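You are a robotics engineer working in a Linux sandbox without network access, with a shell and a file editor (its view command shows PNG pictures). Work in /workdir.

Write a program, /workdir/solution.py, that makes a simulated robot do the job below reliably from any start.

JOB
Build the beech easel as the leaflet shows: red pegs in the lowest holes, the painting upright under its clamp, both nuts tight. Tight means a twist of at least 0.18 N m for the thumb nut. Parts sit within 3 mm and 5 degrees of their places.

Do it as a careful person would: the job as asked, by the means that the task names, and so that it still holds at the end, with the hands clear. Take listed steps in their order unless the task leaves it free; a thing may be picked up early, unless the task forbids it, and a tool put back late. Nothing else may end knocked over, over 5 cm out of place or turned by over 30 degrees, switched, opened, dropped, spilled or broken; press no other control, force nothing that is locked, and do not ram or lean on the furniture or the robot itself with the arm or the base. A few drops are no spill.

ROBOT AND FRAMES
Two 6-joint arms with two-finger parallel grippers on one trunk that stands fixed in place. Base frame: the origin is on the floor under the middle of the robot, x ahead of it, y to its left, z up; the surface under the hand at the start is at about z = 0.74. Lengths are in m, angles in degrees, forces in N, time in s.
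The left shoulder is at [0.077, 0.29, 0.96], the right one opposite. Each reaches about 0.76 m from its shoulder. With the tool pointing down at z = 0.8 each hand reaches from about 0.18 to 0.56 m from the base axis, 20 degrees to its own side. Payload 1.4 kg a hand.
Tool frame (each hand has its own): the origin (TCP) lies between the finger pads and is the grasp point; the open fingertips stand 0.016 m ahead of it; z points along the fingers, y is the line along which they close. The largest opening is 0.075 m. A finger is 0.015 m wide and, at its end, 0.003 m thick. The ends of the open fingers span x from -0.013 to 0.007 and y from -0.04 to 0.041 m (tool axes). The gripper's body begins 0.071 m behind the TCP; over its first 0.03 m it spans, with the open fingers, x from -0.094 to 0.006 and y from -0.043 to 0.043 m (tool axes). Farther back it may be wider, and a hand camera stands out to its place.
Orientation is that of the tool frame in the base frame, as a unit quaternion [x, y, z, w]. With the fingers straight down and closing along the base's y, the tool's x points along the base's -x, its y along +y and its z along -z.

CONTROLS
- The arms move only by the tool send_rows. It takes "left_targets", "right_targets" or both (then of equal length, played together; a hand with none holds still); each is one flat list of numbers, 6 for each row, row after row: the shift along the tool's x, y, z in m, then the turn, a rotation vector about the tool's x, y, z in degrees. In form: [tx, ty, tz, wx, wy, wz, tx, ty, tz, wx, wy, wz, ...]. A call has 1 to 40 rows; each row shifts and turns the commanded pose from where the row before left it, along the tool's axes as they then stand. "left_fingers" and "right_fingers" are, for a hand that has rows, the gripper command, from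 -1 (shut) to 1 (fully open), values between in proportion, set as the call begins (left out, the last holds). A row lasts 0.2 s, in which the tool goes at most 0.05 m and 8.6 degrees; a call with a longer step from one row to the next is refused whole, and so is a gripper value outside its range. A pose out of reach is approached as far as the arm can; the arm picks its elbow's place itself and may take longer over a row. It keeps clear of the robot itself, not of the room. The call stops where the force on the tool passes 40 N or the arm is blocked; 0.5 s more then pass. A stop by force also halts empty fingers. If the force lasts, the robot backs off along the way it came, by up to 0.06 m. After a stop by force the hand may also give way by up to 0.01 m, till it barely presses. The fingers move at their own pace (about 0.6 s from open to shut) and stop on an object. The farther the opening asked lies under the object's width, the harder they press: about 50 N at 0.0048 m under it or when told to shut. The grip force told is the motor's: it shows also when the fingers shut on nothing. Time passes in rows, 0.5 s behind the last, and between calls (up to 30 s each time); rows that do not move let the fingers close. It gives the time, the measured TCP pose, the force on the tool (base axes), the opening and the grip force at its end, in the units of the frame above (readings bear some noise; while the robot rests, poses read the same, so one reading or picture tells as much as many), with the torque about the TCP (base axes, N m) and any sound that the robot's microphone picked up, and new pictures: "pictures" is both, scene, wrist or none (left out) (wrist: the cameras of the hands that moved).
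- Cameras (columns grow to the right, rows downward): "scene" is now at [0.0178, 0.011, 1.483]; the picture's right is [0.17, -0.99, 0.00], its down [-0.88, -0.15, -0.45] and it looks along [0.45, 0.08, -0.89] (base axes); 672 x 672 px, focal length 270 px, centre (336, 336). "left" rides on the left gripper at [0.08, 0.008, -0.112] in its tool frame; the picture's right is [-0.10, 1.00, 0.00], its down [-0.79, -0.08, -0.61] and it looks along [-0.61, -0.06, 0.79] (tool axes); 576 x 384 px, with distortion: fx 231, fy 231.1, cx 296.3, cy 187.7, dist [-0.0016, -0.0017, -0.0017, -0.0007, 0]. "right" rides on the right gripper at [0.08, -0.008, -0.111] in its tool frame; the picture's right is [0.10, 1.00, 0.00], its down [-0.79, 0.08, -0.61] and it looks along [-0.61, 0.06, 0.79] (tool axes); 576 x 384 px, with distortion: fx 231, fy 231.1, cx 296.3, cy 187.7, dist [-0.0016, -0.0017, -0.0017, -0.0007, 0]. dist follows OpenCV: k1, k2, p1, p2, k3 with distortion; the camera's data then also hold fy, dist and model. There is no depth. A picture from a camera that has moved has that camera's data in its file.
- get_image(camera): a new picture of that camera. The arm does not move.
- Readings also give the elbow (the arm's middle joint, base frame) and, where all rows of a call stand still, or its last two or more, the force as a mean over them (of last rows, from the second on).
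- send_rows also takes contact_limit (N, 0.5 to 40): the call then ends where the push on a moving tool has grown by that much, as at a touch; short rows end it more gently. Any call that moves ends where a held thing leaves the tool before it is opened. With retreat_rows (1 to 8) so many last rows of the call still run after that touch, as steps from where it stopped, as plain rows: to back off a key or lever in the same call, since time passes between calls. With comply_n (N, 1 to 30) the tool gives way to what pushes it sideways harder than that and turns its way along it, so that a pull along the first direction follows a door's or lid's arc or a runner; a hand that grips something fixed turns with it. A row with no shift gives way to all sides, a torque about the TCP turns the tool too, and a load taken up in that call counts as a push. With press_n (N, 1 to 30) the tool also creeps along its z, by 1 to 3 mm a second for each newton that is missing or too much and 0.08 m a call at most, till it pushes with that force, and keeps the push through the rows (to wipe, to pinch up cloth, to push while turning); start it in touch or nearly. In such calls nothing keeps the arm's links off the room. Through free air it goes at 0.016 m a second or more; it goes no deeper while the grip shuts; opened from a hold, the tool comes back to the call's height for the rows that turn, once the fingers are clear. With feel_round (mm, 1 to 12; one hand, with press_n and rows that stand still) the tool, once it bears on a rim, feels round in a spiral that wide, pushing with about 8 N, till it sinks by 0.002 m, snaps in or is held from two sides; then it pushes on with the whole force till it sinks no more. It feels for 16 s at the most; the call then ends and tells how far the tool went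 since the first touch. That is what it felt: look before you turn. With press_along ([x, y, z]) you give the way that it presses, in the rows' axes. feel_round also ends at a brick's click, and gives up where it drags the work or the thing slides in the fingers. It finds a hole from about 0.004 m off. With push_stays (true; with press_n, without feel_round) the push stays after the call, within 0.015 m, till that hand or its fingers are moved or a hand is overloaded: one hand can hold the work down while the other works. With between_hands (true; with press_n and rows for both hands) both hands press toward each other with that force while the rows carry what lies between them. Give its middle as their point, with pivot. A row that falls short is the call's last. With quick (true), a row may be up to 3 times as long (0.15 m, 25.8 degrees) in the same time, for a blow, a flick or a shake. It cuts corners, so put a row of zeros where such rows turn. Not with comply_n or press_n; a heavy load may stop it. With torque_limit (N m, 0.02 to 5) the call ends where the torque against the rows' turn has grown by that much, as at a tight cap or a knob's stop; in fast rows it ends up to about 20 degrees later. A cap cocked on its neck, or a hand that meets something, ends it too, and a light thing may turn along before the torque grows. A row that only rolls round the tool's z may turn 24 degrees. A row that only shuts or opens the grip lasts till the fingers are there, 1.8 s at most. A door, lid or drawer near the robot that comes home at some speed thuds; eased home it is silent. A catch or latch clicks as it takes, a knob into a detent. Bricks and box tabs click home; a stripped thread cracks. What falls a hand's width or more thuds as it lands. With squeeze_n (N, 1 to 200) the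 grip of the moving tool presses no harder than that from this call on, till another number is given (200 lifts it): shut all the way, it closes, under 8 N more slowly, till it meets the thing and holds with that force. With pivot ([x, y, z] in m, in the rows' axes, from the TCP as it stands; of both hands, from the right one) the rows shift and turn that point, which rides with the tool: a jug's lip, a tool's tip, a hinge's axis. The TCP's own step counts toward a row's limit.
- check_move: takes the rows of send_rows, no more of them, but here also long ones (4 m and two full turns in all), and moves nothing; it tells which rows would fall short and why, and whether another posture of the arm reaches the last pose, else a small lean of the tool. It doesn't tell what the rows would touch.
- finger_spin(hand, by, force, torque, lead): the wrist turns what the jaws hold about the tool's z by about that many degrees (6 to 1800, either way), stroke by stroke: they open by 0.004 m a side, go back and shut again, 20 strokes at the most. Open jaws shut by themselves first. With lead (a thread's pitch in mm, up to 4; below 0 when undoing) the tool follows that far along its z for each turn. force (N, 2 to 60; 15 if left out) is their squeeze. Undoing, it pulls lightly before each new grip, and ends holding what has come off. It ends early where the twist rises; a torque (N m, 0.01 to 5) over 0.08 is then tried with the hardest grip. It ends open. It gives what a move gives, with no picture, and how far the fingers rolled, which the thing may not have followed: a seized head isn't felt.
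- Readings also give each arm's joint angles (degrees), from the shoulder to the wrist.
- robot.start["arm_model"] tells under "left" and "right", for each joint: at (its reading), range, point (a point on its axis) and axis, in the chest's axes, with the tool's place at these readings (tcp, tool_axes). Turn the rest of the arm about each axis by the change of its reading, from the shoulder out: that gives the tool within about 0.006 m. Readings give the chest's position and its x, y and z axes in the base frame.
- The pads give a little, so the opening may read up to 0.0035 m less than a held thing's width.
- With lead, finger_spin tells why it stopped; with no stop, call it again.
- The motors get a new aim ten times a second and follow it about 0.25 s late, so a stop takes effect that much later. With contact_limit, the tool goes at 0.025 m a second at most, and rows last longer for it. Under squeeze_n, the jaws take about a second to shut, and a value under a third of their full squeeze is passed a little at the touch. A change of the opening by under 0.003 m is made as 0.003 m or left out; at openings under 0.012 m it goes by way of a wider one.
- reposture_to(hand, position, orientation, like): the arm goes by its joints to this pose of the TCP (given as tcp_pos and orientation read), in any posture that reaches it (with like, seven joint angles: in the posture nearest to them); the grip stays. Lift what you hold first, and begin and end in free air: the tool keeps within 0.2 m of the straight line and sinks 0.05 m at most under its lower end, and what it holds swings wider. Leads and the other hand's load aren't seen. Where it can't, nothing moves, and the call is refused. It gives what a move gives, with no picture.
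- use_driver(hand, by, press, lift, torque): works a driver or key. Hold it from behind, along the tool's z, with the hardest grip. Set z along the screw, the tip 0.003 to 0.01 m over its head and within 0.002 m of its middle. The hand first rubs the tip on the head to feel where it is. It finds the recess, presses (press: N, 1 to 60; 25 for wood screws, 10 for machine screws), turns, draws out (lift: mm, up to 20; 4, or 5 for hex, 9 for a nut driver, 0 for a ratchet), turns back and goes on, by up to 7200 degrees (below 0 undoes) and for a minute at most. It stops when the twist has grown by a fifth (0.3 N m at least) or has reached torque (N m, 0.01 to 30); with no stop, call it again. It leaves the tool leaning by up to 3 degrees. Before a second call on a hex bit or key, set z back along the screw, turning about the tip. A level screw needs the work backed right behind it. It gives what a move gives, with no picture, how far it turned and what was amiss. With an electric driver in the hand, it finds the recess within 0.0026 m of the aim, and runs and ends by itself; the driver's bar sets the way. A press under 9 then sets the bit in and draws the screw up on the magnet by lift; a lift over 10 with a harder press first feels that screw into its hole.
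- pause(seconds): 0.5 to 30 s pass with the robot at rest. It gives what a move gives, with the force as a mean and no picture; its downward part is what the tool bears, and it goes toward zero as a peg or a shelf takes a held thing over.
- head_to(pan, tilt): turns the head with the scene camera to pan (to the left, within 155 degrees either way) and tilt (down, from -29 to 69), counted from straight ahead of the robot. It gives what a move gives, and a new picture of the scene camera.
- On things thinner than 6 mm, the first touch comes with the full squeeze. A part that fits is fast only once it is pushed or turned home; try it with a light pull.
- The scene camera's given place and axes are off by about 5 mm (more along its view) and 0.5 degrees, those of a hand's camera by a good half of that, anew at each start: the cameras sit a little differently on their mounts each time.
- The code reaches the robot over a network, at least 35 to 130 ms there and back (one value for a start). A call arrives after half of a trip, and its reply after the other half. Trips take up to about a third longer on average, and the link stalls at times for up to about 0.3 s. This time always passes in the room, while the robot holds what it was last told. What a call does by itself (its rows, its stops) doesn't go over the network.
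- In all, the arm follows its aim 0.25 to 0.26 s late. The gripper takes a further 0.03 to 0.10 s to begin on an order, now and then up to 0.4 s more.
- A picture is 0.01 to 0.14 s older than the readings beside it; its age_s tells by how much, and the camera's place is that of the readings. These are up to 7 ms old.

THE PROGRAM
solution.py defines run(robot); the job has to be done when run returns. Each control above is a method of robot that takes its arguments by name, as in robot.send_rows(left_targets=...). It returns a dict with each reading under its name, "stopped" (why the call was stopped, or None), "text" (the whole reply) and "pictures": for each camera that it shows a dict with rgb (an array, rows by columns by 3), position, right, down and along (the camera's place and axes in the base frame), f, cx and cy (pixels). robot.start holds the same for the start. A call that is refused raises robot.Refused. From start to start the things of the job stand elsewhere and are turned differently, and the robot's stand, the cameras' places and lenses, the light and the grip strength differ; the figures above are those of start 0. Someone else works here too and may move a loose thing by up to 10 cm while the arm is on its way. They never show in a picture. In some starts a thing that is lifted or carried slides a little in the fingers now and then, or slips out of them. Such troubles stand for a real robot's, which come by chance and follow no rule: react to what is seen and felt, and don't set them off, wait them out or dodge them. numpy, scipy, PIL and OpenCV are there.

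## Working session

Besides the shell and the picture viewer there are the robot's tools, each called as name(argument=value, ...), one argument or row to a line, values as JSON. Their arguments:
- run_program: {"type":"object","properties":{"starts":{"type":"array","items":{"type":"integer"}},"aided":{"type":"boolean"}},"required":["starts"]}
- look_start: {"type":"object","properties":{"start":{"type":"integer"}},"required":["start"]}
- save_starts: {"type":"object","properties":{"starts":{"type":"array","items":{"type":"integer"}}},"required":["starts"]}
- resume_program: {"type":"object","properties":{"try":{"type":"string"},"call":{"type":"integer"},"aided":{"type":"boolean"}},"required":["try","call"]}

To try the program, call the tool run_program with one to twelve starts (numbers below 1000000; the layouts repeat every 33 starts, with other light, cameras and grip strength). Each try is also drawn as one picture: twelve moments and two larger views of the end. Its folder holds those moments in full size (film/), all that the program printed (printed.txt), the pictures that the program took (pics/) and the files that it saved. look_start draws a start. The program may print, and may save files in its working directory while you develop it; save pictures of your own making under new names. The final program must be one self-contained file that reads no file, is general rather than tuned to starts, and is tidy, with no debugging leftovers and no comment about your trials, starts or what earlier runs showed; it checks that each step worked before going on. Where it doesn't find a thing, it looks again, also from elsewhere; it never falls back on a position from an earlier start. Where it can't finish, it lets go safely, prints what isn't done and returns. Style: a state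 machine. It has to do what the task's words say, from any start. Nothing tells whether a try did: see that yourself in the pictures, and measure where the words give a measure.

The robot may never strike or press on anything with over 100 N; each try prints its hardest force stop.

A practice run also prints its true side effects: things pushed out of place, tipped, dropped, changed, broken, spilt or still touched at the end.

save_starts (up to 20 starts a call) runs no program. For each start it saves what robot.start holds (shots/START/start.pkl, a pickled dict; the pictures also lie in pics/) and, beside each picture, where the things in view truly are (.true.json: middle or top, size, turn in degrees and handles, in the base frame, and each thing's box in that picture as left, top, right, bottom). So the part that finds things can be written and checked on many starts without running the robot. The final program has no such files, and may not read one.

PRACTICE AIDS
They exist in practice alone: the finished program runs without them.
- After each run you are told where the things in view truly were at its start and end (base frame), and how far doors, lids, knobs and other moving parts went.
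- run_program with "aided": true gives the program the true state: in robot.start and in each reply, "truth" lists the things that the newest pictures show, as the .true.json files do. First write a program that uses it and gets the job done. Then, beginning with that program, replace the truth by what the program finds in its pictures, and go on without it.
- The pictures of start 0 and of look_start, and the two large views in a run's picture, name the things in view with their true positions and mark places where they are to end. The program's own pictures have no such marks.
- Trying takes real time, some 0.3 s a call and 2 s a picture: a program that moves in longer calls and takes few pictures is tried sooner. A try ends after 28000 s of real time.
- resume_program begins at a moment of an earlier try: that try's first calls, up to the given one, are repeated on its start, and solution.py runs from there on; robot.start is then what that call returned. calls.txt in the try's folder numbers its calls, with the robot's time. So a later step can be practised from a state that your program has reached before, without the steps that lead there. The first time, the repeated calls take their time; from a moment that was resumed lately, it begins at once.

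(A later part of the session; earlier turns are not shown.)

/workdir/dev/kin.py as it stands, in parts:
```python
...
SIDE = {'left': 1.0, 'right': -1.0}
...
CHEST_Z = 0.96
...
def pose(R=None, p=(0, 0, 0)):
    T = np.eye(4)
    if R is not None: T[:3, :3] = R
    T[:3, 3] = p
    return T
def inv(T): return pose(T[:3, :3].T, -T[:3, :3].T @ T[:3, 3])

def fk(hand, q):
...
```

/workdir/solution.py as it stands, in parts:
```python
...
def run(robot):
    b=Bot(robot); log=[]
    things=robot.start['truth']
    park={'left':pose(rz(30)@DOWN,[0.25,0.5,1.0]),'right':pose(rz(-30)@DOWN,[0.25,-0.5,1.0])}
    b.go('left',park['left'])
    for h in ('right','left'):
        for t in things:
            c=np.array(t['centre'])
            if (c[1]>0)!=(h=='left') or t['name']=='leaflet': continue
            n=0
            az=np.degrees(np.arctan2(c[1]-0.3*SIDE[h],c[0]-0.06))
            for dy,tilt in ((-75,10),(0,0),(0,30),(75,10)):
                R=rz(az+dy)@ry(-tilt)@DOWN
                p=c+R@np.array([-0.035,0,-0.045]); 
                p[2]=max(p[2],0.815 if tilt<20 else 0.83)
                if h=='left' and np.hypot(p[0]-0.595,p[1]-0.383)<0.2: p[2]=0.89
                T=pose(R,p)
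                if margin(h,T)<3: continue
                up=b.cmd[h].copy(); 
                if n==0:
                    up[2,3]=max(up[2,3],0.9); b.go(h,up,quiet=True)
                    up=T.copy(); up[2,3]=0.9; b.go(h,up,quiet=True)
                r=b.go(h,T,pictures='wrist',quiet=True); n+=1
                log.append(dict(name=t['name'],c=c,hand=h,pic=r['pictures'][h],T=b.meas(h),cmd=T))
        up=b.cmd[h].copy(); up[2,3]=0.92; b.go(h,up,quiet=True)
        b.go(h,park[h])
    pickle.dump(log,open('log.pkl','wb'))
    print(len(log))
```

View /tmp/a0.png

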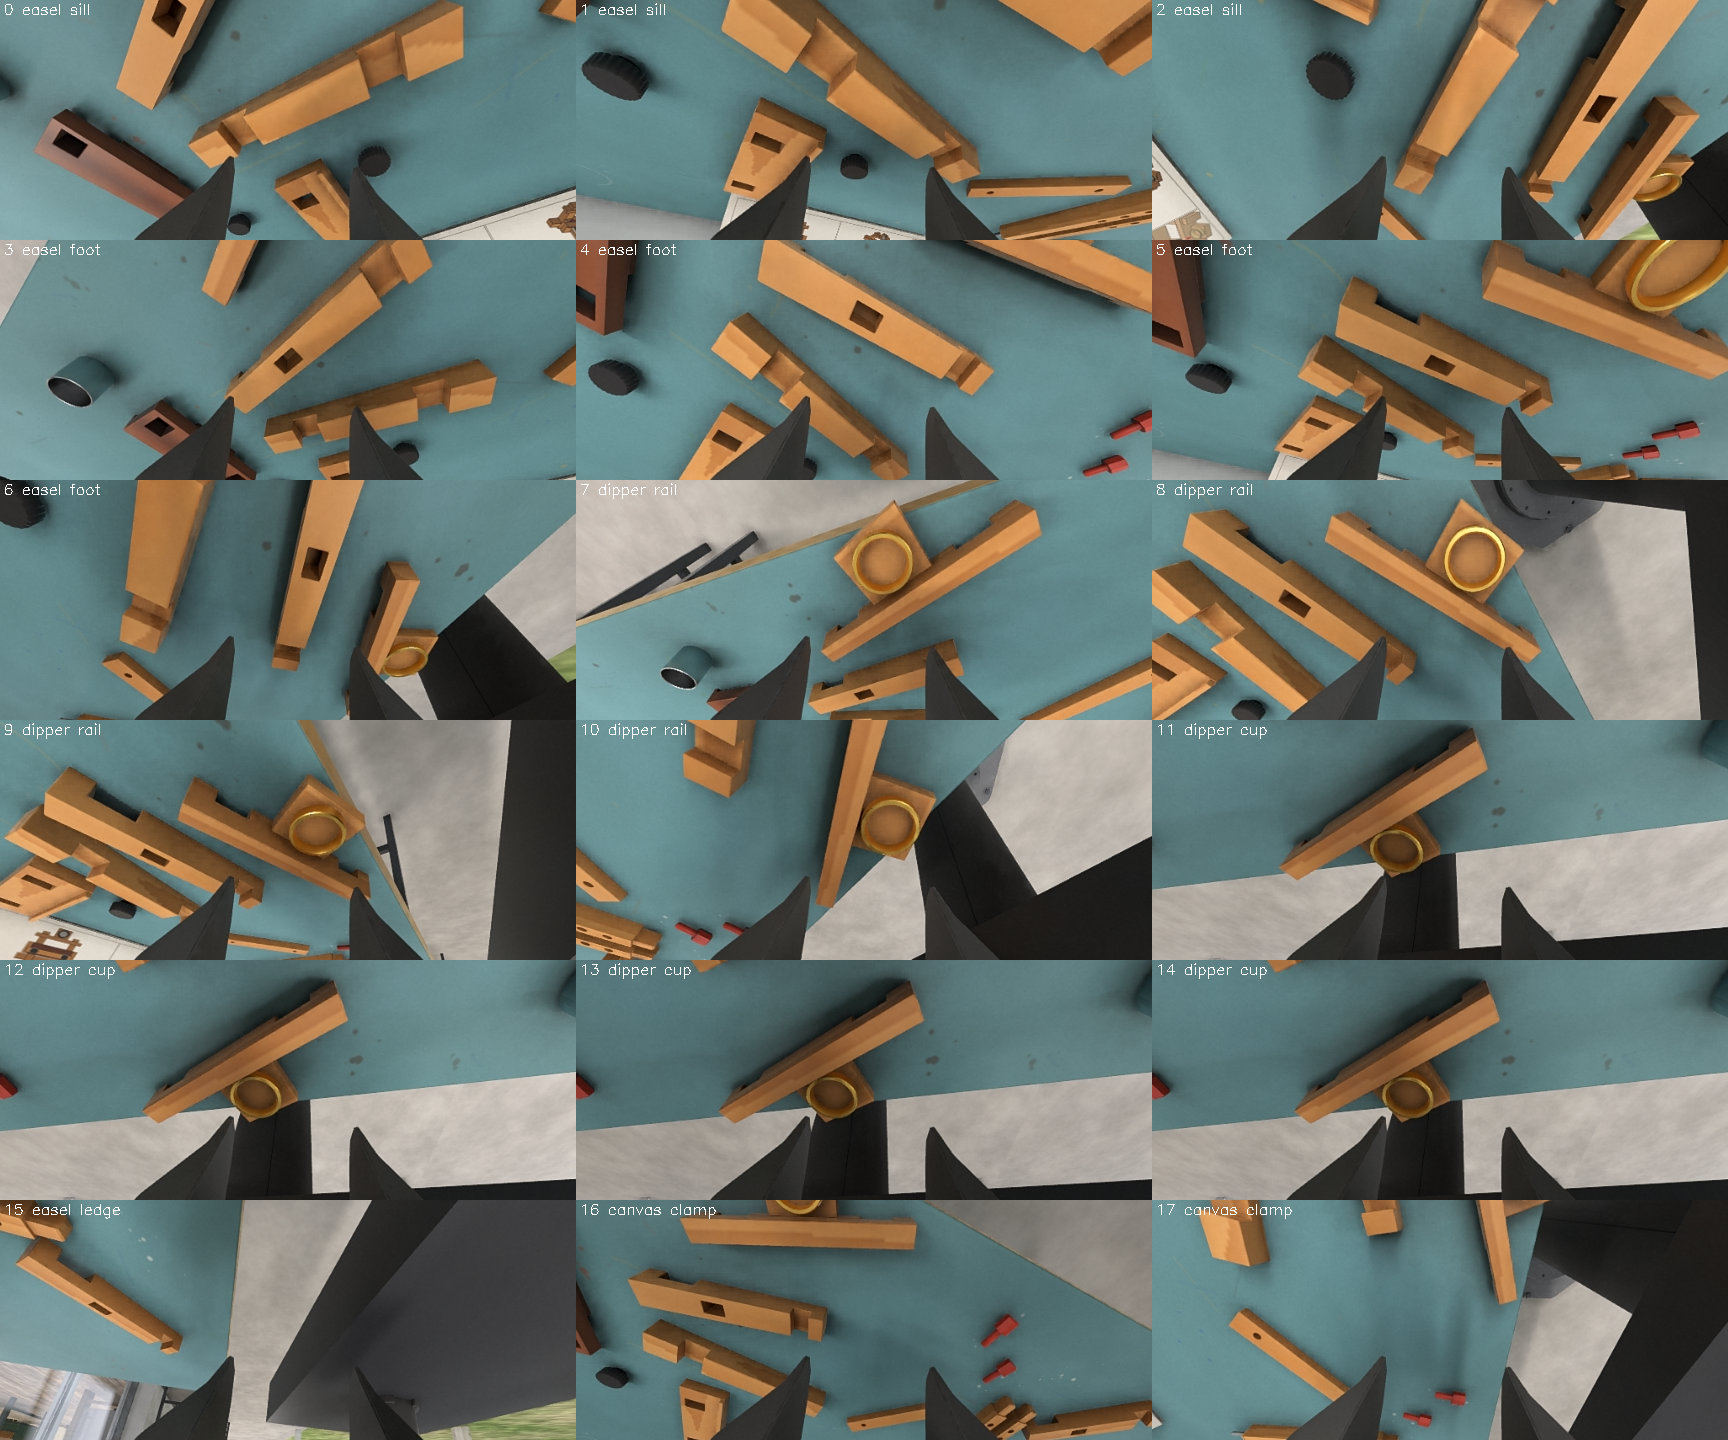

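View /tmp/a1.png

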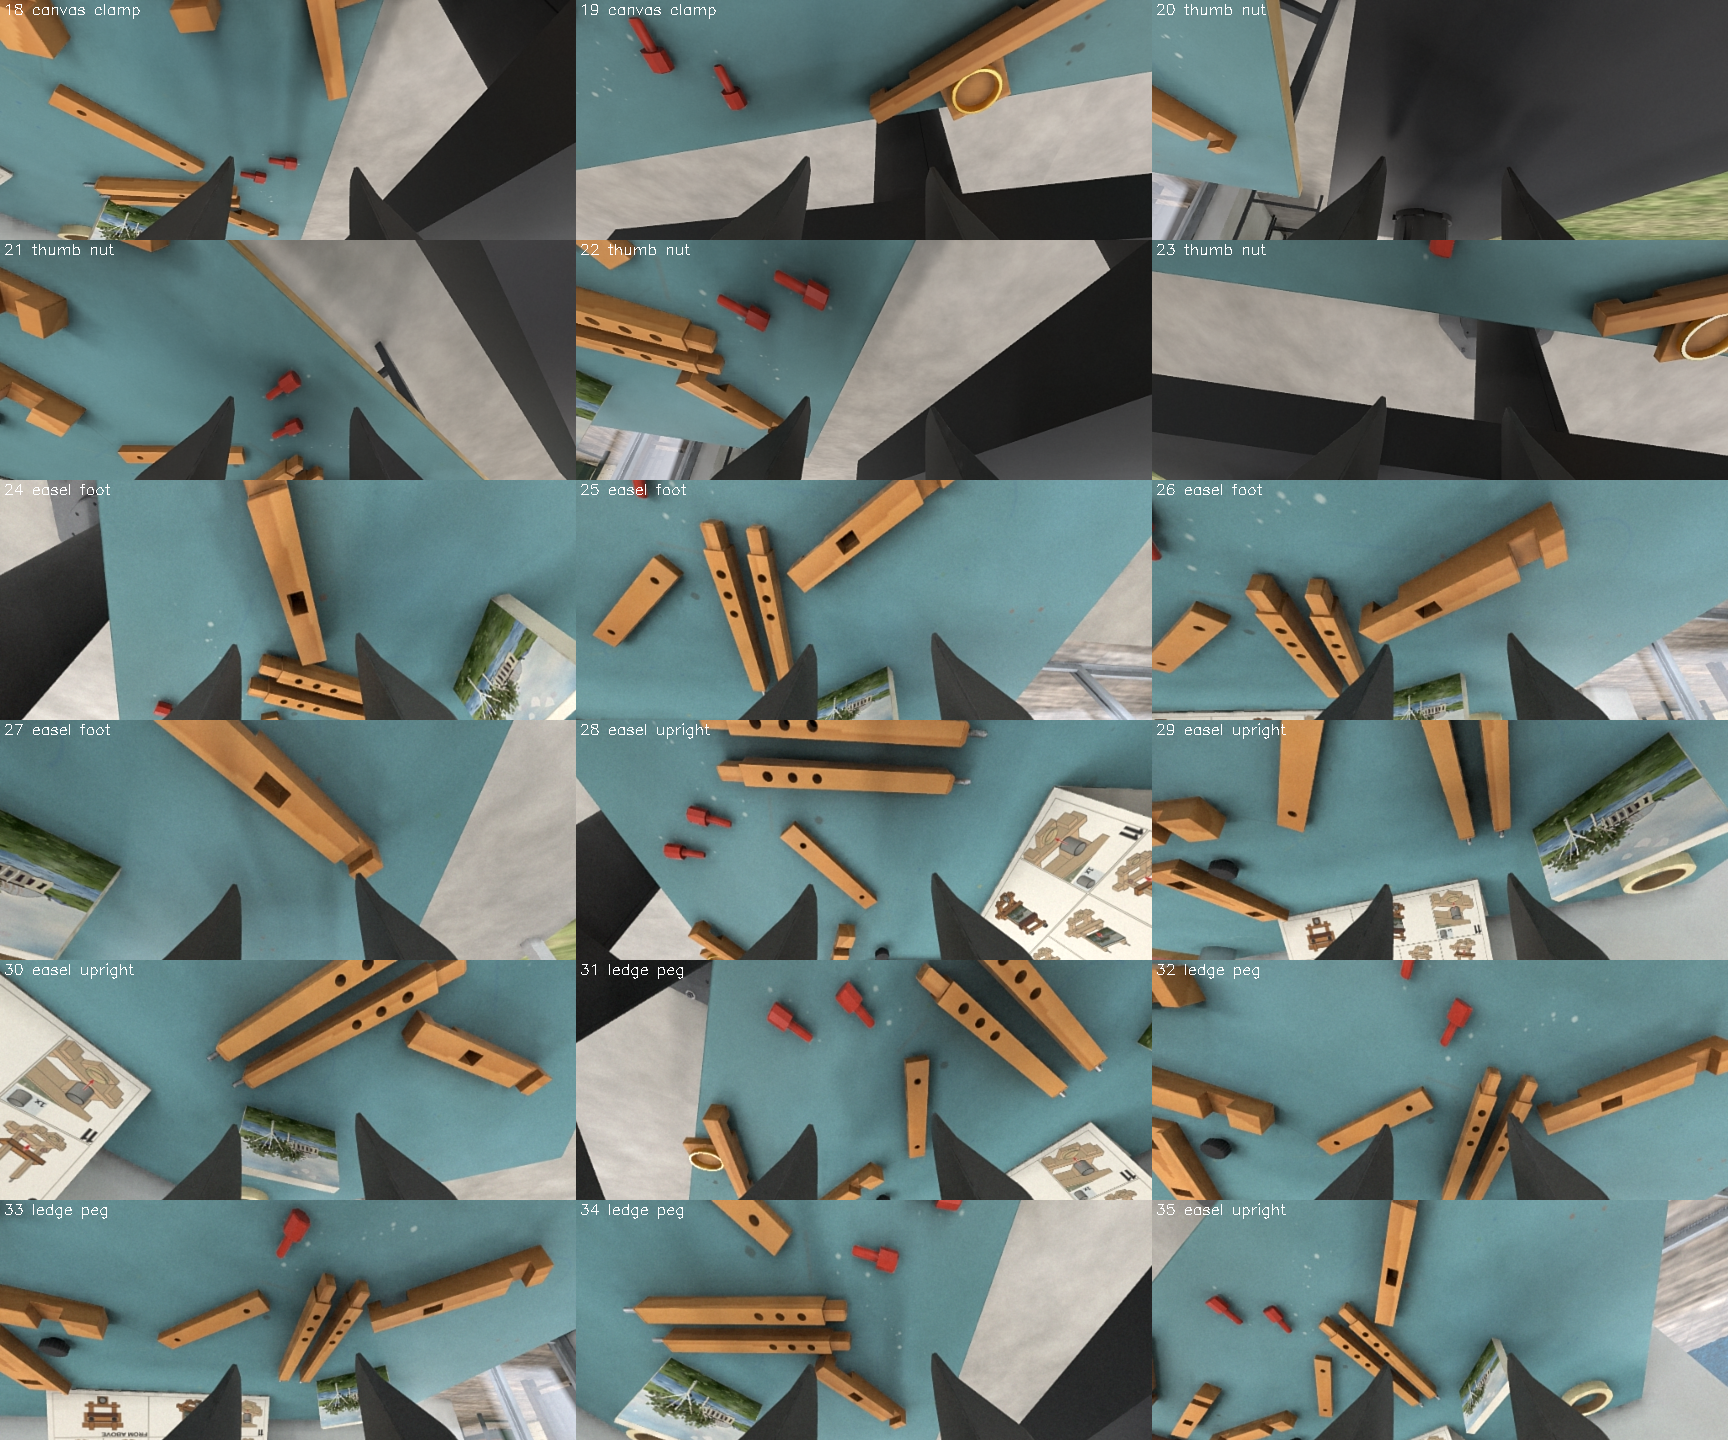

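```bash
cd /workdir; python3 - <<'EOF'
import pickle,numpy as np,cv2
tiles=[]
for s in range(33):
    p=pickle.load(open(f'shots/{s}/start.pkl','rb'))['pictures']['scene']
    xs=1.0-np.arange(200)*0.005; ys=0.75-np.arange(300)*0.005
    X,Y=np.meshgrid(xs,ys,indexing='ij')
    d=np.stack([X,Y,X*0+0.74],-1)-p['position']
    u=p['f']*(d@p['right'])/(d@p['along'])+p['cx'];v=p['f']*(d@p['down'])/(d@p['along'])+p['cy']
    im=cv2.remap(p['rgb'][:,:,::-1].copy(),u.astype(np.float32),v.astype(np.float32),cv2.INTER_LINEAR)
    for x in (0.2,0.3,0.4): cv2.line(im,(0,int((1-x)*200)),(20,int((1-x)*200)),(0,0,255))
    cv2.putText(im,str(s),(3,14),0,0.5,(0,0,255))
    tiles.append(im)
tiles+=[im*0]*3
cv2.imwrite('/tmp/a.png',np.vstack([np.hstack(tiles[i:i+6]) for i in range(0,36,6)]))
EOF
```

```text
(no output)
```

View /tmp/a.png

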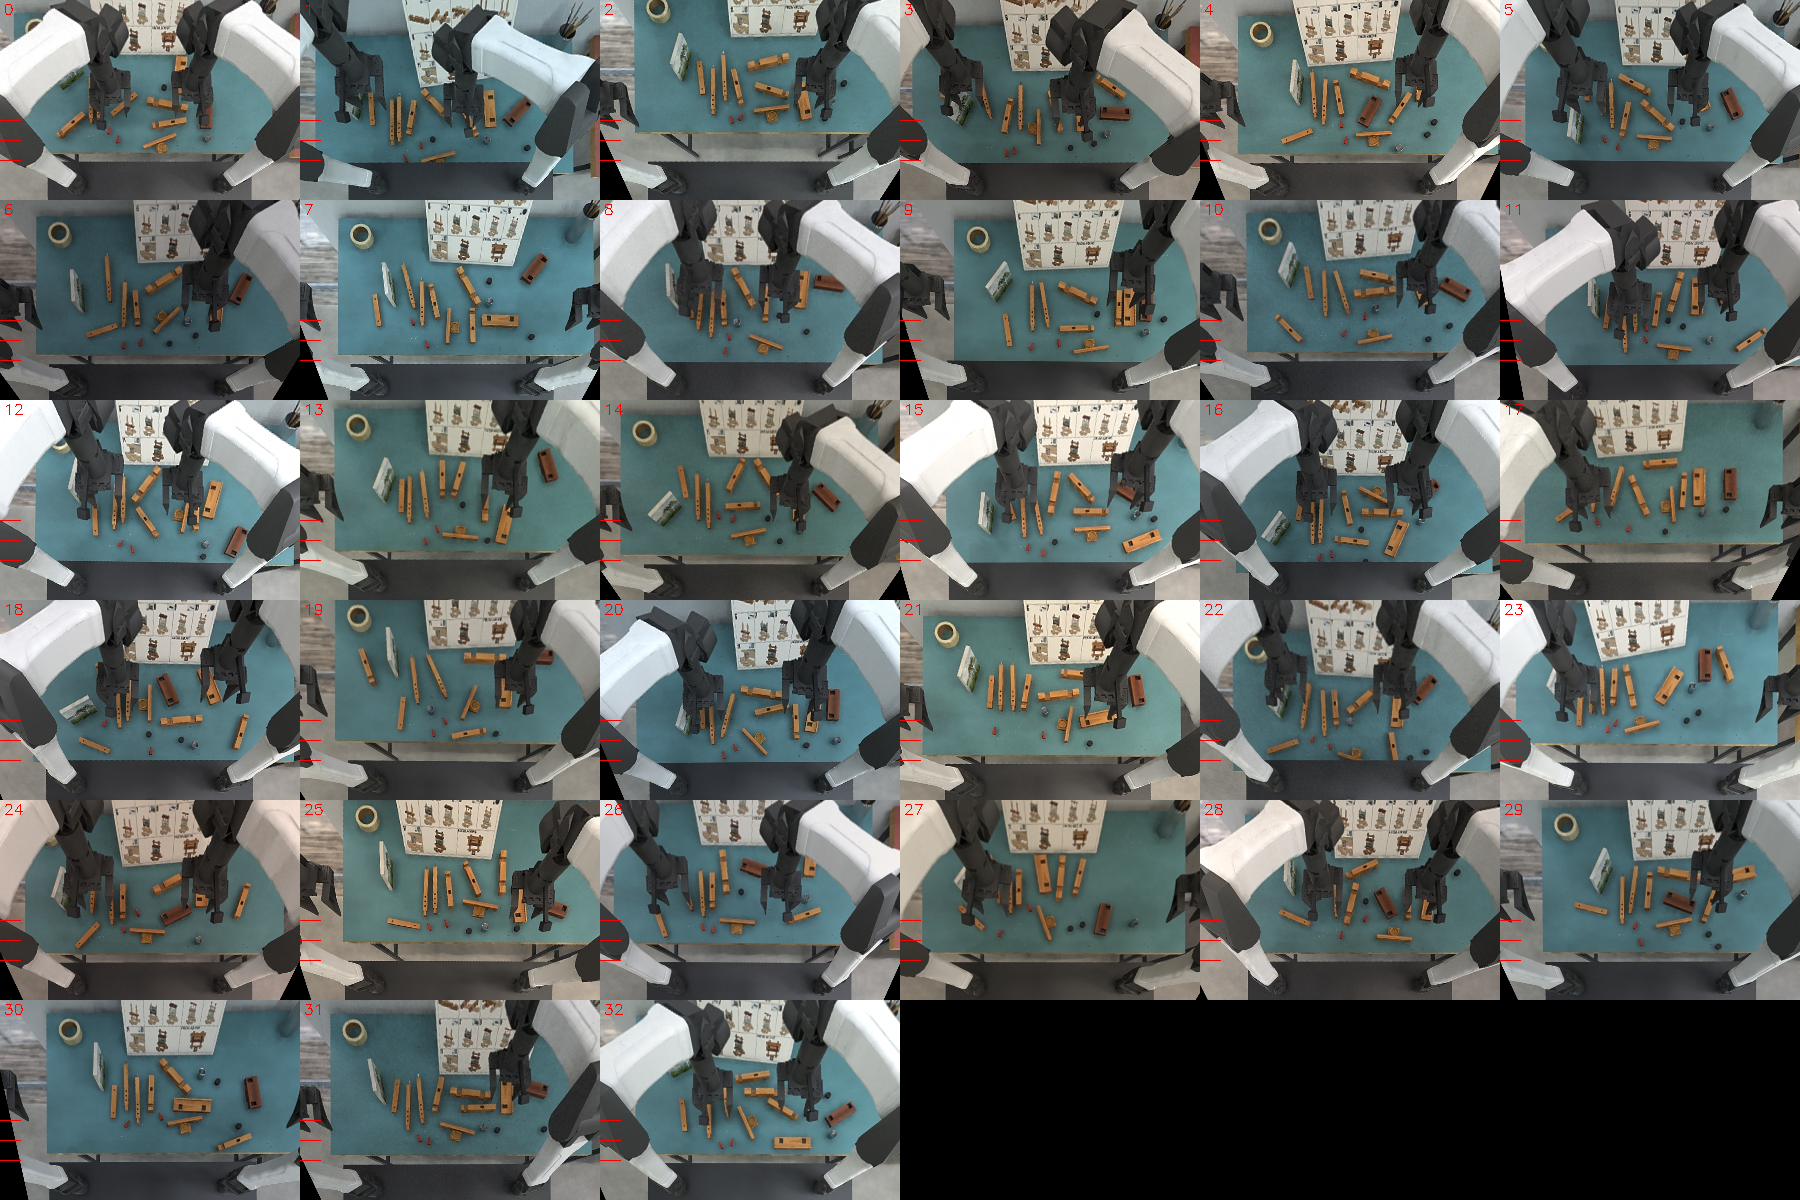

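```bash
cd /workdir; cat >> dev/kin.py <<'EOF'

def jacobian(hand, q):
    s = SIDE[hand]
    F = fk(hand, q)
    axes = [np.array([0, 0, -s]), F[0][:3, 1], F[0][:3, 1], F[0][:3, 1], -s * F[2][:3, 0], F[4][:3, 1]]
    points = [np.array([0.06, 0.3 * s, CHEST_Z]), F[0][:3, 3], F[1][:3, 3], F[2][:3, 3], F[3][:3, 3], F[3][:3, 3]]
    return np.array([[*np.cross(a, F[-1][:3, 3] - p), *a] for a, p in zip(axes, points)]).T
EOF
cat > /tmp/t.py <<'EOF'
import sys;sys.path.insert(0,'/workdir/dev')
from kin import *
import pickle,json
np.set_printoptions(precision=3,suppress=True,linewidth=160)
for s in (0,1):
  log=pickle.load(open(f'/workdir/runs/006_start{s}/log.pkl','rb'))
  for part in (log[:65],log[65:]):
    tau=np.array([jacobian('right',l['q']).T@np.r_[l['f'],l['tq']] for l in part])
    e=np.array([l['qi']-l['cmd'] for l in part])
    print('start',s)
    for j in range(6):
        A=np.c_[np.radians(e[:,j]),np.ones(len(e))]
        c=np.linalg.lstsq(A,tau[:,j],rcond=None)[0]
        tri=e[3:54,j]
        dn=tri[20:31];up=tri[40:51]
        print(j,'kp,off',c,'res deg',np.degrees(np.std(tau[:,j]-A@c)/abs(c[0])).round(2),'dead %.2f centre %.2f sd %.2f %.2f'%(abs(dn.mean()-up.mean())/2,(dn.mean()+up.mean())/2,dn.std(),up.std()))
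    print('q-qi',np.std([l['q']-l['qi'] for l in part],0))
log=pickle.load(open('/workdir/runs/007_start0/log.pkl','rb'))
for h in SIDE:
  X=[]
  for l in log:
    if l['hand']==h:
        p=l['pic'];C=pose(np.c_[p['right'],p['down'],p['along']],p['position'])
        D=inv(l['T'])@C;X.append(D[:3].ravel())
  X=np.array(X);print(h,repr(X.mean(0).reshape(3,4).round(5).tolist()),X.std(0)*1000)
EOF
python3 /tmp/t.py
```

```text
start 0
0 kp,off [2.909 0.047] res deg 3.94 dead 0.60 centre 0.06 sd 0.10 0.11
1 kp,off [-12.91    0.192] res deg 1.09 dead 1.75 centre 0.43 sd 0.16 0.15
2 kp,off [60.061  0.044] res deg 0.43 dead 1.07 centre -0.01 sd 0.25 0.21
3 kp,off [-43.067   0.13 ] res deg 0.63 dead 0.99 centre 0.05 sd 0.15 0.18
4 kp,off [ 0.262 -0.015] res deg 20.64 dead 1.22 centre 0.03 sd 0.11 0.14
5 kp,off [ 7.451 -0.012] res deg 0.42 dead 0.84 centre 0.01 sd 0.11 0.13
q-qi [0.035 0.052 0.081 0.079 0.059 0.053]
start 0
0 kp,off [28.275 -0.006] res deg 0.42 dead 0.58 centre 0.07 sd 0.12 0.12
1 kp,off [-18.594   0.276] res deg 0.86 dead 1.58 centre 0.41 sd 0.13 0.17
2 kp,off [66.035  0.147] res deg 0.35 dead 1.09 centre -0.08 sd 0.19 0.23
3 kp,off [-41.65    0.171] res deg 0.49 dead 1.06 centre 0.13 sd 0.15 0.22
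4 kp,off [-1.778 -0.021] res deg 3.11 dead 1.23 centre 0.04 sd 0.18 0.19
5 kp,off [ 6.889 -0.003] res deg 0.41 dead 0.76 centre 0.03 sd 0.13 0.16
q-qi [0.039 0.061 0.085 0.087 0.075 0.058]
start 1
0 kp,off [ 5.314 -0.016] res deg 2.27 dead 0.58 centre 0.06 sd 0.10 0.08
1 kp,off [-15.505   0.136] res deg 0.89 dead 1.76 centre 0.35 sd 0.15 0.17
2 kp,off [64.317 -0.114] res deg 0.34 dead 1.14 centre 0.12 sd 0.24 0.20
3 kp,off [-36.533   0.173] res deg 0.79 dead 1.19 centre 0.04 sd 0.16 0.18
4 kp,off [-1.192  0.003] res deg 4.11 dead 1.05 centre 0.03 sd 0.10 0.12
5 kp,off [ 6.859 -0.022] res deg 0.47 dead 1.02 centre 0.09 sd 0.11 0.10
q-qi [0.035 0.068 0.089 0.076 0.054 0.046]
start 1
0 kp,off [24.071 -0.071] res deg 0.52 dead 0.56 centre 0.06 sd 0.09 0.08
1 kp,off [-20.361   0.265] res deg 0.8 dead 1.58 centre 0.34 sd 0.16 0.20
2 kp,off [62.754  0.   ] res deg 0.36 dead 1.26 centre 0.12 sd 0.24 0.25
3 kp,off [-35.821   0.155] res deg 0.43 dead 1.41 centre 0.09 sd 0.17 0.17
4 kp,off [-1.78   0.002] res deg 3.1 dead 1.04 centre 0.08 sd 0.14 0.12
5 kp,off [ 5.822 -0.011] res deg 0.43 dead 1.02 centre 0.05 sd 0.13 0.13
q-qi [0.037 0.055 0.087 0.079 0.052 0.063]
left [[-0.09701, -0.78653, -0.6099, 0.08015], [0.99528, -0.07731, -0.05861, 0.00755], [-0.00105, -0.6127, 0.79031, -0.11054]] [0.999 0.8   0.989 0.462 0.104 1.08  0.935 0.43  1.021 0.977 0.762 0.242]
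right [[0.09832, -0.78642, -0.60985, 0.0803], [0.99517, 0.07791, 0.05996, -0.00799], [0.00037, -0.61277, 0.79026, -0.11279]] [0.853 0.625 0.796 0.735 0.096 1.13  1.279 0.953 1.502 0.8   0.603 0.264]
```

```bash
cd /workdir; cat > /tmp/t.py <<'EOF'
import sys;sys.path.insert(0,'/workdir/dev')
from kin import *
import pickle,json
np.set_printoptions(precision=2,suppress=True,linewidth=160)
log=pickle.load(open(f'/workdir/runs/006_start0/log.pkl','rb'))
for kp in ([80,80,80,10,10,10],):
  for l in log[0:130:5]:
    J=jacobian('right',l['q']); tau=np.array(kp)*np.radians(l['qi']-l['cmd'])
    print(np.r_[l['f'],l['tq']],np.linalg.solve(J.T,tau),np.linalg.pinv(J[:3].T)@tau)
EOF
python3 /tmp/t.py
```

```text
[-4.8  -1.4  -0.5  -0.01  0.08 -0.03] [-16.83  -7.48  -2.76   1.92  -3.66  -0.5 ] [-4.93 -1.54  2.96]
[-3.2  -2.8   0.5   0.06 -0.01 -0.01] [-9.61 -6.04 -0.7   1.58 -2.24 -0.25] [-2.04 -1.69  3.12]
[-2.4  -2.6  -0.2   0.04  0.    0.04] [-16.85 -13.68  -2.61   3.37  -4.09  -0.27] [-2.66 -4.36  4.47]
[-3.4  -2.2  -0.8   0.    0.01  0.  ] [-5.33 -3.72 -0.02  0.97 -1.26 -0.09] [-0.98 -0.88  2.06]
[ 3.1   2.4   0.4  -0.07  0.   -0.02] [14.51 11.5   1.99 -2.88  3.55  0.19] [ 2.14  3.41 -3.93]
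[ 3.8   2.6  -0.2  -0.06  0.   -0.04] [19.84 13.58  0.83 -3.39  4.88  0.43] [ 3.31  4.14 -6.98]
[ 3.5   2.3  -1.   -0.05  0.04 -0.04] [16.78 11.56 -0.24 -2.85  4.18  0.47] [ 2.8   4.18 -7.15]
[ 2.6   0.8  -0.2  -0.04  0.01 -0.03] [10.76  5.39 -1.05 -1.39  2.66  0.37] [ 2.21  1.57 -5.24]
[-2.6  -1.7   0.2   0.1  -0.04  0.07] [-11.37  -7.77  -4.01   2.06  -2.71  -0.32] [-2.23 -2.69  0.75]
[-3.3  -1.7  -0.7   0.07  0.03  0.01] [-16.01 -11.92  -2.45   2.99  -3.91  -0.38] [-2.74 -4.04  4.43]
[-4.   -2.4  -0.8   0.07 -0.01  0.04] [-11.34  -9.06  -1.06   2.26  -2.77  -0.14] [-1.78 -2.67  3.74]
[-2.6  -1.8  -0.6   0.02  0.04  0.04] [-16.26 -12.16  -2.76   3.24  -3.92  -0.05] [-2.9  -2.51  3.87]
[ 3.5   1.6  -1.4  -0.04  0.02 -0.07] [23.8  13.96  0.65 -3.67  5.85  0.43] [ 4.41  3.51 -8.52]
[ 1.5   0.9  -0.7   0.02  0.05  0.03] [ 6.22  4.88  0.56 -0.79  1.89 -0.34] [ 1.93  2.24 -4.1 ]
[-1.5  -0.8  -1.7   0.02  0.04  0.02] [-2.77 -2.71 -5.22  0.74 -0.96  0.32] [-0.51 -0.7  -2.54]
[-3.   -3.2  -3.    0.02 -0.05  0.02] [-8.35 -7.76 -5.36  1.78 -2.54  0.79] [-2.5  -2.71  1.67]
[-2.   -0.6  -0.9   0.02  0.01  0.05] [-1.44 -0.21  0.01  0.09 -0.29  0.06] [-0.82  0.19  0.7 ]
[ 3.2   2.1   0.8  -0.05  0.01 -0.05] [17.39 12.71 10.19 -2.82  5.14 -1.27] [ 5.38  3.99 -3.1 ]
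[ 3.3   2.6   1.2  -0.07  0.02 -0.06] [18.72 12.04  9.45 -2.7   5.37 -1.14] [ 6.4   3.96 -4.24]
[ 2.7   2.    1.5  -0.05  0.02 -0.08] [15.16  9.35  7.18 -2.11  4.32 -0.82] [ 5.55  3.41 -3.88]
[ 1.2   0.7   0.6   0.01 -0.01  0.02] [ 9.12  4.69  3.57 -1.13  2.45 -0.35] [ 3.7   1.7  -2.69]
[-3.5  -2.4  -1.2   0.06  0.    0.06] [-9.77 -8.09 -7.67  1.84 -3.11  0.75] [-2.96 -3.16  0.66]
[-3.6  -2.9  -1.6   0.04 -0.02  0.06] [-8.71 -6.39 -5.48  1.48 -2.6   0.64] [-2.93 -2.1   1.45]
[-4.   -2.3  -2.1   0.02 -0.03  0.05] [-13.7  -10.71  -8.9    2.45  -4.12   1.04] [-4.3  -3.49  2.08]
[-3.6  -2.5  -2.3   0.03  0.01  0.04] [-12.63  -9.65  -9.02   2.37  -3.92   1.19] [-3.8  -2.13  1.38]
[ 3.5   2.2   1.9   0.02  0.08 -0.09] [20.91 11.29 11.14 -2.67  6.06 -1.2 ] [ 7.31  3.04 -4.14]
```

```bash
cd /workdir; cat > dev/kin.py <<'EOF'
import math
import numpy as np
import cv2
from scipy.spatial.transform import Rotation

# ---------------------------------------------------------------- poses and kinematics
# Lengths are in metres, angles in degrees; a twist is a shift (m) and a turn (rad).

HANDS = ('left', 'right')
SIDE = {'left': 1.0, 'right': -1.0}
OTHER = {'left': 'right', 'right': 'left'}
LIMITS = np.array([[-148, 173], [-88, 118], [24, 175], [-88, 88], [2, 178], [-118, 118]], float)
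UPPER_ARM, FOREARM, FOREARM_BEND = 0.264, math.hypot(0.06, 0.245), math.atan2(0.06, 0.245)
SHOULDER_Z = 0.96
TABLE_Z = 0.74
DOWN = np.diag([-1.0, 1.0, -1.0])
UP = np.array([0.0, 0.0, 1.0])
MM = 0.001


def rx(a):
    c, s = math.cos(math.radians(a)), math.sin(math.radians(a))
    return np.array([[1, 0, 0], [0, c, -s], [0, s, c]])


def ry(a):
    c, s = math.cos(math.radians(a)), math.sin(math.radians(a))
    return np.array([[c, 0, s], [0, 1, 0], [-s, 0, c]])


def rz(a):
    c, s = math.cos(math.radians(a)), math.sin(math.radians(a))
    return np.array([[c, -s, 0], [s, c, 0], [0, 0, 1]])


def pose(R=None, p=(0, 0, 0)):
    T = np.eye(4)
    if R is not None:
        T[:3, :3] = R
    T[:3, 3] = p
    return T


def shift(x=0.0, y=0.0, z=0.0):
    return pose(None, (x, y, z))


def inv(T):
    return pose(T[:3, :3].T, -T[:3, :3].T @ T[:3, 3])


def apply(T, points):
    return np.asarray(points) @ T[:3, :3].T + T[:3, 3]


def turn(vector):
    return cv2.Rodrigues(np.asarray(vector, float))[0]


def turn_vector(R):
    return Rotation.from_matrix(R).as_rotvec()


def twist(A, B):
    """The step from pose A to pose B in A's axes."""
    return np.r_[A[:3, :3].T @ (B[:3, 3] - A[:3, 3]), turn_vector(A[:3, :3].T @ B[:3, :3])]


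def stepped(T, step):
    return T @ pose(turn(step[3:]), step[:3])


def between(A, B, share):
    return stepped(A, twist(A, B) * share)


def gap(A, B):
    """Distance (m) and angle (degrees) between two poses."""
    cos = (np.trace(A[:3, :3].T @ B[:3, :3]) - 1) / 2
    return float(np.linalg.norm(A[:3, 3] - B[:3, 3])), math.degrees(math.acos(max(-1.0, min(1.0, cos))))


def wrap(a, period=360.0):
    return (a + period / 2) % period - period / 2


def heading(v):
    return math.degrees(math.atan2(v[1], v[0]))


def unit(v):
    return v / (np.linalg.norm(v, axis=-1, keepdims=True) + 1e-12)


def link_frames(hand, q):
    """Frames behind the shoulder, elbow and the three wrist joints, and the tool's."""
    s = SIDE[hand]
    T = pose(rz(-s * q[0]), [0.06, 0.3 * s, SHOULDER_Z])
    frames = []
    for step in (pose(ry(q[1]), [0.02, 0, 0]), pose(ry(q[2]), [0, 0, 0.264]), pose(ry(q[3]), [-0.06, 0, 0.245]),
                 pose(rx(-s * q[4]), [0, 0, 0.074]), pose(ry(q[5])), pose(rx(90 * s), [0.044, -0.1663 * s, 0])):
        T = T @ step
        frames.append(T)
    return frames


def fk(hand, q):
    return link_frames(hand, q)[-1]


def ik(hand, T):
    """Joint angles for a tool pose, or None where it is too far away."""
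    s = SIDE[hand]
    w = T[:3, 3] - 0.044 * T[:3, 0] - 0.1663 * T[:3, 2] - [0.06, 0.3 * s, SHOULDER_Z]
    azimuth = heading(w)
    M = rz(-azimuth) @ T[:3, :3] @ rx(-90 * s)
    pitch = math.atan2(-s * M[0, 1], -s * M[2, 1]) % (2 * math.pi)
    r, z = math.hypot(w[0], w[1]) - 0.02 - 0.074 * math.sin(pitch), w[2] - 0.074 * math.cos(pitch)
    cos = (r * r + z * z - UPPER_ARM ** 2 - FOREARM ** 2) / (2 * UPPER_ARM * FOREARM)
    if abs(cos) > 1:
        return None
    bend = math.acos(cos)
    shoulder = math.atan2(r, z) - math.atan2(FOREARM * math.sin(bend), UPPER_ARM + FOREARM * math.cos(bend))
    elbow = bend + FOREARM_BEND
    return np.degrees([-s * math.radians(azimuth), shoulder, elbow, pitch - shoulder - elbow,
                       math.acos(max(-1.0, min(1.0, M[1, 1]))), math.atan2(-s * M[1, 0], s * M[1, 2])])


def joint_margin(q):
    return -99.0 if q is None else float(min((q - LIMITS[:, 0]).min(), (LIMITS[:, 1] - q).min()))


def margin(hand, T):
    return joint_margin(ik(hand, T))


def joint_axes(hand, q):
    """Axes of the six joints, a point on each, and the tool's pose."""
    s = SIDE[hand]
    F = link_frames(hand, q)
    axes = np.array([[0, 0, -s], F[0][:3, 1], F[0][:3, 1], F[0][:3, 1], -s * F[2][:3, 0], F[4][:3, 1]])
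    points = np.array([[0.06, 0.3 * s, SHOULDER_Z]] + [F[i][:3, 3] for i in (0, 1, 2, 3, 3)])
    return axes, points, F[-1]


def jacobian(hand, q, point=None):
    """Shift of a point on the tool and the tool's turn (base axes) for one radian of each joint."""
    axes, points, T = joint_axes(hand, q)
    return np.vstack([np.cross(axes, (T[:3, 3] if point is None else point) - points).T, axes.T])

EOF
cat > dev/arm0.py <<'EOF'
np.set_printoptions(precision=3,suppress=True,linewidth=170)
FRICTION = np.array([0.55, 1.6, 1.1, 1.15, 1.15, 0.9])
SAG = np.array([0.0, 0.4, 0.0, 0.05, 0.0, 0.0])
class Arm:
    def __init__(s, robot, hand):
        s.robot, s.hand = robot, hand
        s.read(robot.start); s.aim = s.q.copy()
    def read(s, reply):
        s.reply = reply
        q = np.array(reply[s.hand + '_joint angles'])[[0, 1, 3, 4, 5, 6]]
        T = pose(Rotation.from_quat(reply[s.hand + '_orientation']).as_matrix(), reply[s.hand + '_tcp_pos'])
        F = fk(s.hand, q); J = jacobian(s.hand, q)
        w = np.array([1/0.0002]*3+[1/0.0008]*3)
        e = np.r_[T[:3,3]-F[:3,3], turn_vector(T[:3,:3]@F[:3,:3].T)]
        A = np.vstack([J*w[:,None], np.eye(6)/0.0007])
        s.q = q + np.degrees(np.linalg.lstsq(A, np.r_[e*w, np.zeros(6)], rcond=None)[0])
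        s.T = fk(s.hand, s.q)
    def send(s, aims, **kw):
        rows=[]; last=s.aim; A=fk(s.hand,last)
        for aim in aims:
            aim=np.clip(aim,LIMITS[:,0]+0.7,LIMITS[:,1]-0.7)
            d,a=gap(A,fk(s.hand,aim)); n=int(max(1,math.ceil(d/0.045),math.ceil(a/7.5)))
            for i in range(1,n+1):
                B=fk(s.hand,last+(aim-last)*i/n); t=twist(A,B); rows.append(np.r_[t[:3],np.degrees(t[3:])]); A=B
            last=aim
        s.aim=last
        for i in range(0,len(rows),40):
            k=dict(kw)
            if i+40<len(rows): k.pop('pictures',None)
            r=s.robot.send_rows(**{s.hand+'_targets':[float(v) for v in np.concatenate(rows[i:i+40])]},**k)
            s.read(r)
            if r['stopped'] or 'out of reach' in r['text']: print('STOP',r['stopped'],[l for l in r['text'].split('\n') if 'hand' in l])
        return r
    def follow(s, qs, hold=0, **kw):
        aims=[]; last=s.q.copy()
        for q in qs:
            way=np.where(abs(q-last)>0.12,np.sign(q-last),0)
            last=np.where(way!=0,q,last)
            aims.append(last+SAG+way*FRICTION)
        return s.send(aims+[aims[-1]]*hold,**kw)
    def joint_move(s,T,**kw):
        q=ik(s.hand,T); assert joint_margin(q)>0,(T,q)
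        return s.follow([q],**kw)
    def line(s,T,step=0.03,**kw):
        d,a=gap(s.T,T); n=int(max(1,math.ceil(d/step),math.ceil(a/6)))
        return s.follow([ik(s.hand,between(s.T,T,i/n)) for i in range(1,n+1)],**kw)
    def err(s,T): return np.r_[(s.T-T)[:3,3]*1000,np.degrees(turn_vector(s.T[:3,:3]@T[:3,:3].T))].round(1)
EOF
cat dev/kin.py dev/arm0.py > solution.py; cat >> solution.py <<'EOF'
import pickle
def run(robot):
    arms={h:Arm(robot,h) for h in HANDS}; log=[]
    things=robot.start['truth']
    park={'left':pose(rz(30)@DOWN,[0.25,0.5,1.0]),'right':pose(rz(-30)@DOWN,[0.25,-0.5,1.0])}
    arms['left'].joint_move(park['left'])
    a=arms['right'];h='right'
    for t in things:
        c=np.array(t['centre'])
        if c[1]>0.29 or t['name']=='leaflet' or (t['name']=='easel upright' and c[1]>0.25): continue
        n=0
        az=heading(c-[0.06,0.3*SIDE[h],0])
        ends=[c]
        ex=np.array([np.cos(np.radians(t['yaw'])),np.sin(np.radians(t['yaw'])),0]);ey=np.cross(UP,ex)
        if t['name']=='easel upright': ends=[c-ey*0.08]
        for c in ends:
          for dy,tilt in ((-90,0),(-45,15),(0,-10),(0,20),(0,40),(45,15),(90,0),(-60,35),(60,35)):
            R=rz(az+dy)@ry(-tilt)@DOWN
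            p=c+R@np.array([-0.03,0,-0.02]); 
            p[2]=max(p[2],0.80 if tilt<25 else 0.82)
            T=pose(R,p)
            if margin(h,T)<3: continue
            if n==0 or True:
                for up in (a.T.copy(),T.copy()):
                    up[2,3]=0.85
                    if margin(h,up)>3: a.joint_move(up)
            a.line(T); e0=a.err(T)
            r=a.line(T,pictures='wrist',hold=1); n+=1
            print(t['name'],e0,a.err(T))
            log.append(dict(name=t['name'],c=c,hand=h,pic=r['pictures'][h],T=a.T,q=a.q,aim=a.aim,truth=things))
    pickle.dump(log,open('log.pkl','wb'))
    print(len(log))
EOF
```

```text
(no output)
```

run_program(
  starts=[0],
  aided=true,
)

```text
start 0: the program crashed; ended at 150 s after 107 calls; force stops 0; side effects: none; picture: runs/008_start0/film.png
truly, at the start (base frame, m): easel sill middle [0.465, -0.088, 0.754], turned 79.0 degrees; easel foot middle [0.364, 0.382, 0.754], turned -140.0 degrees; easel foot middle [0.373, -0.097, 0.754], turned -171.0 degrees; dipper rail middle [0.264, -0.058, 0.754], turned -69.0 degrees; dipper cup middle [0.3, -0.282, 0.757], turned -91.0 degrees; easel upright middle [0.495, 0.245, 0.752], turned -91.0 degrees; ledge peg middle [0.3, 0.157, 0.748], turned -100.0 degrees; easel upright middle [0.496, 0.285, 0.752], turned -90.0 degrees; ledge peg middle [0.343, 0.198, 0.748], turned -107.0 degrees; easel ledge middle [0.613, -0.152, 0.751], turned 174.0 degrees; small canvas painting middle [0.595, 0.383, 0.79], turned -51.0 degrees; canvas clamp middle [0.425, -0.281, 0.751], turned -1.0 degrees; head rail middle [0.471, 0.126, 0.746], turned 130.0 degrees; thumb nut middle [0.552, -0.073, 0.749], turned -55.0 degrees; thumb nut middle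 [0.545, -0.253, 0.749], turned -137.0 degrees
truly, at the end (base frame, m): easel sill middle [0.465, -0.088, 0.754], turned 79.0 degrees; easel foot middle [0.364, 0.382, 0.754], turned -140.0 degrees; easel foot middle [0.373, -0.097, 0.754], turned -171.0 degrees; dipper rail middle [0.264, -0.058, 0.754], turned -69.0 degrees; dipper cup middle [0.3, -0.282, 0.757], turned -91.0 degrees; easel upright middle [0.495, 0.245, 0.752], turned -91.0 degrees; ledge peg middle [0.3, 0.157, 0.748], turned -100.0 degrees; easel upright middle [0.496, 0.285, 0.752], turned -90.0 degrees; ledge peg middle [0.343, 0.198, 0.748], turned -107.0 degrees; easel ledge middle [0.613, -0.152, 0.751], turned 174.0 degrees; small canvas painting middle [0.595, 0.383, 0.79], turned -51.0 degrees; canvas clamp middle [0.425, -0.281, 0.751], turned -1.0 degrees; head rail middle [0.471, 0.126, 0.746], turned 130.0 degrees; thumb nut middle [0.545, -0.253, 0.749], turned -137.0 degrees
  0.4 -5.7 -0.2  0.8  0. ]
easel foot [-9.4 -7.  -8.1 -1.3  2.  -0.1] [-2.2  1.1 -4.3 -0.2  0.1  0.4]
easel foot [-7.  -3.5 -5.1 -0.9  1.7  0.3] [ 1.3  0.9 -2.   0.  -0.1 -0.1]
easel foot [-9.1 -6.5 -9.1 -1.7  2.1  0.1] [-0.8  0.3 -4.4 -0.   0.6 -0.1]
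easel foot [-10.2  -4.6 -10.5  -1.3   2.3   0.1] [-0.  -1.7 -1.2 -0.3 -0.1  0. ]
easel foot [ -9.6  -7.4 -10.1  -1.4   2.    0.1] [ 1.8  1.1 -3.5  0.1 -0.  -0.2]
easel foot [-7.3 -7.6 -8.4 -1.8  1.7  0.2] [ 0.4  1.4 -3.9  0.   0.1 -0.1]
easel foot [-7.4 -5.1 -9.2 -1.3  1.4 -0.2] [-1.2 -0.5 -4.1 -0.1  0.  -0.2]
easel foot [-11.4  -5.1  -8.9  -1.3   2.6   0.2] [-2.7 -0.3 -3.8 -0.2  0.5 -0.2]
dipper rail [-7.3 -3.5 -6.  -1.   1.5 -0.1] [ 0.3 -0.5 -1.2  0.1  0.1  0.1]
dipper rail [-8.3 -8.6 -7.3 -2.2  1.9  0. ] [ 0.3  1.  -1.8 -0.2  0.   0.2]
dipper rail [-4.5 -7.6 -4.1 -1.6  1.2  0.1] [ 1.3  3.9 -1.3  0.4 -0.2 -0.1]
dipper rail [-9.1 -8.4 -9.  -2.2  1.7  0.2] [-0.7 -2.1 -1.8 -0.2 -0.  -0.2]
dipper rail [ -7.9  -8.2 -11.1  -2.2   1.8   0.1] [ 0.3  0.9  1.1  0.4 -0.  -0. ]
dipper rail [ -6.7 -10.1  -7.9  -2.2   1.5   0.1] [ 0.6  0.6 -3.4  0.  -0.1 -0. ]
STOP None ["right hand out of reach, approached as far as the arm can: row 1 (row 1: the arm would meet the robot's body; short by 0.015 m and 1.0 degrees)"]
dipper rail [-3.3 -3.8 31.8 -1.7  0.9 -0. ] [-2.3 -1.9 31.5 -1.2  0.8 -0.1]
dipper rail [-9.7 -5.5 27.6 -2.   2.1 -0.3] [-6.8 -1.6 28.3 -1.3  1.4  0.2]
dipper rail [-9.1  1.  28.1 -1.   2.3  0.2] [-7.2  2.2 28.2 -0.7  1.7  0.4]
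Traceback (most recent call last):
  File "solution.py", line 223, in run
    if margin(h,up)>3: a.joint_move(up)
                       ~~~~~~~~~~~~^^^^
  File "solution.py", line 193, in joint_move
    return s.follow([q],**kw)
           ~~~~~~~~^^^^^^^^^^
  File "solution.py", line 190, in follow
    return s.send(aims+[aims[-1]]*hold,**kw)
           ~~~~~~^^^^^^^^^^^^^^^^^^^^^^^^^^^
  File "solution.py", line 180, in send
    r=s.robot.send_rows(**{s.hand+'_targets':[float(v) for v in np.concatenate(rows[i:i+40])]},**k)
Refused: row 1 steps farther than a row can; nothing moved
```

```bash
cd /workdir; python3 - <<'EOF'
s=open('dev/arm0.py').read()
s=s.replace("""            d,a=gap(A,fk(s.hand,aim)); n=int(max(1,math.ceil(d/0.045),math.ceil(a/7.5)))
            for i in range(1,n+1):
                B=fk(s.hand,last+(aim-last)*i/n); t=twist(A,B); rows.append(np.r_[t[:3],np.degrees(t[3:])]); A=B
""","""            n=1
            while True:
                P=[A]+[fk(s.hand,last+(aim-last)*i/n) for i in range(1,n+1)]
                g=np.array([gap(a,b) for a,b in zip(P,P[1:])]); over=(g/[0.048,8.3]).max()
                if over<=1: break
                n=max(n+1,int(n*over))
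            for B in P[1:]:
                t=twist(A,B); rows.append(np.r_[t[:3],np.degrees(t[3:])]); A=B
""")
open('dev/arm0.py','w').write(s)
t=open('solution.py').read()
t=t[t.index('import pickle\ndef run'):]
t=t.replace("if margin(h,T)<3: continue","if margin(h,T)<3 or apply(T,[0.1,0,-0.12])[0]<0.215: continue")
t=t.replace("""            a.line(T); e0=a.err(T)
            r=a.line(T,pictures='wrist',hold=1); n+=1
            print(t['name'],e0,a.err(T))
""","""            r=a.line(T,pictures='wrist',hold=3); n+=1
            print(t['name'],a.err(T),(a.q-ik(h,T)).round(1))
""").replace("truth=things))\n","truth=things))\n        pickle.dump(log,open('log.pkl','wb'))\n").replace("if n==0 or True:","if n==0:")
open('solution.py','w').write(open('dev/kin.py').read()+s+t)
EOF
```

```text
(no output)
```

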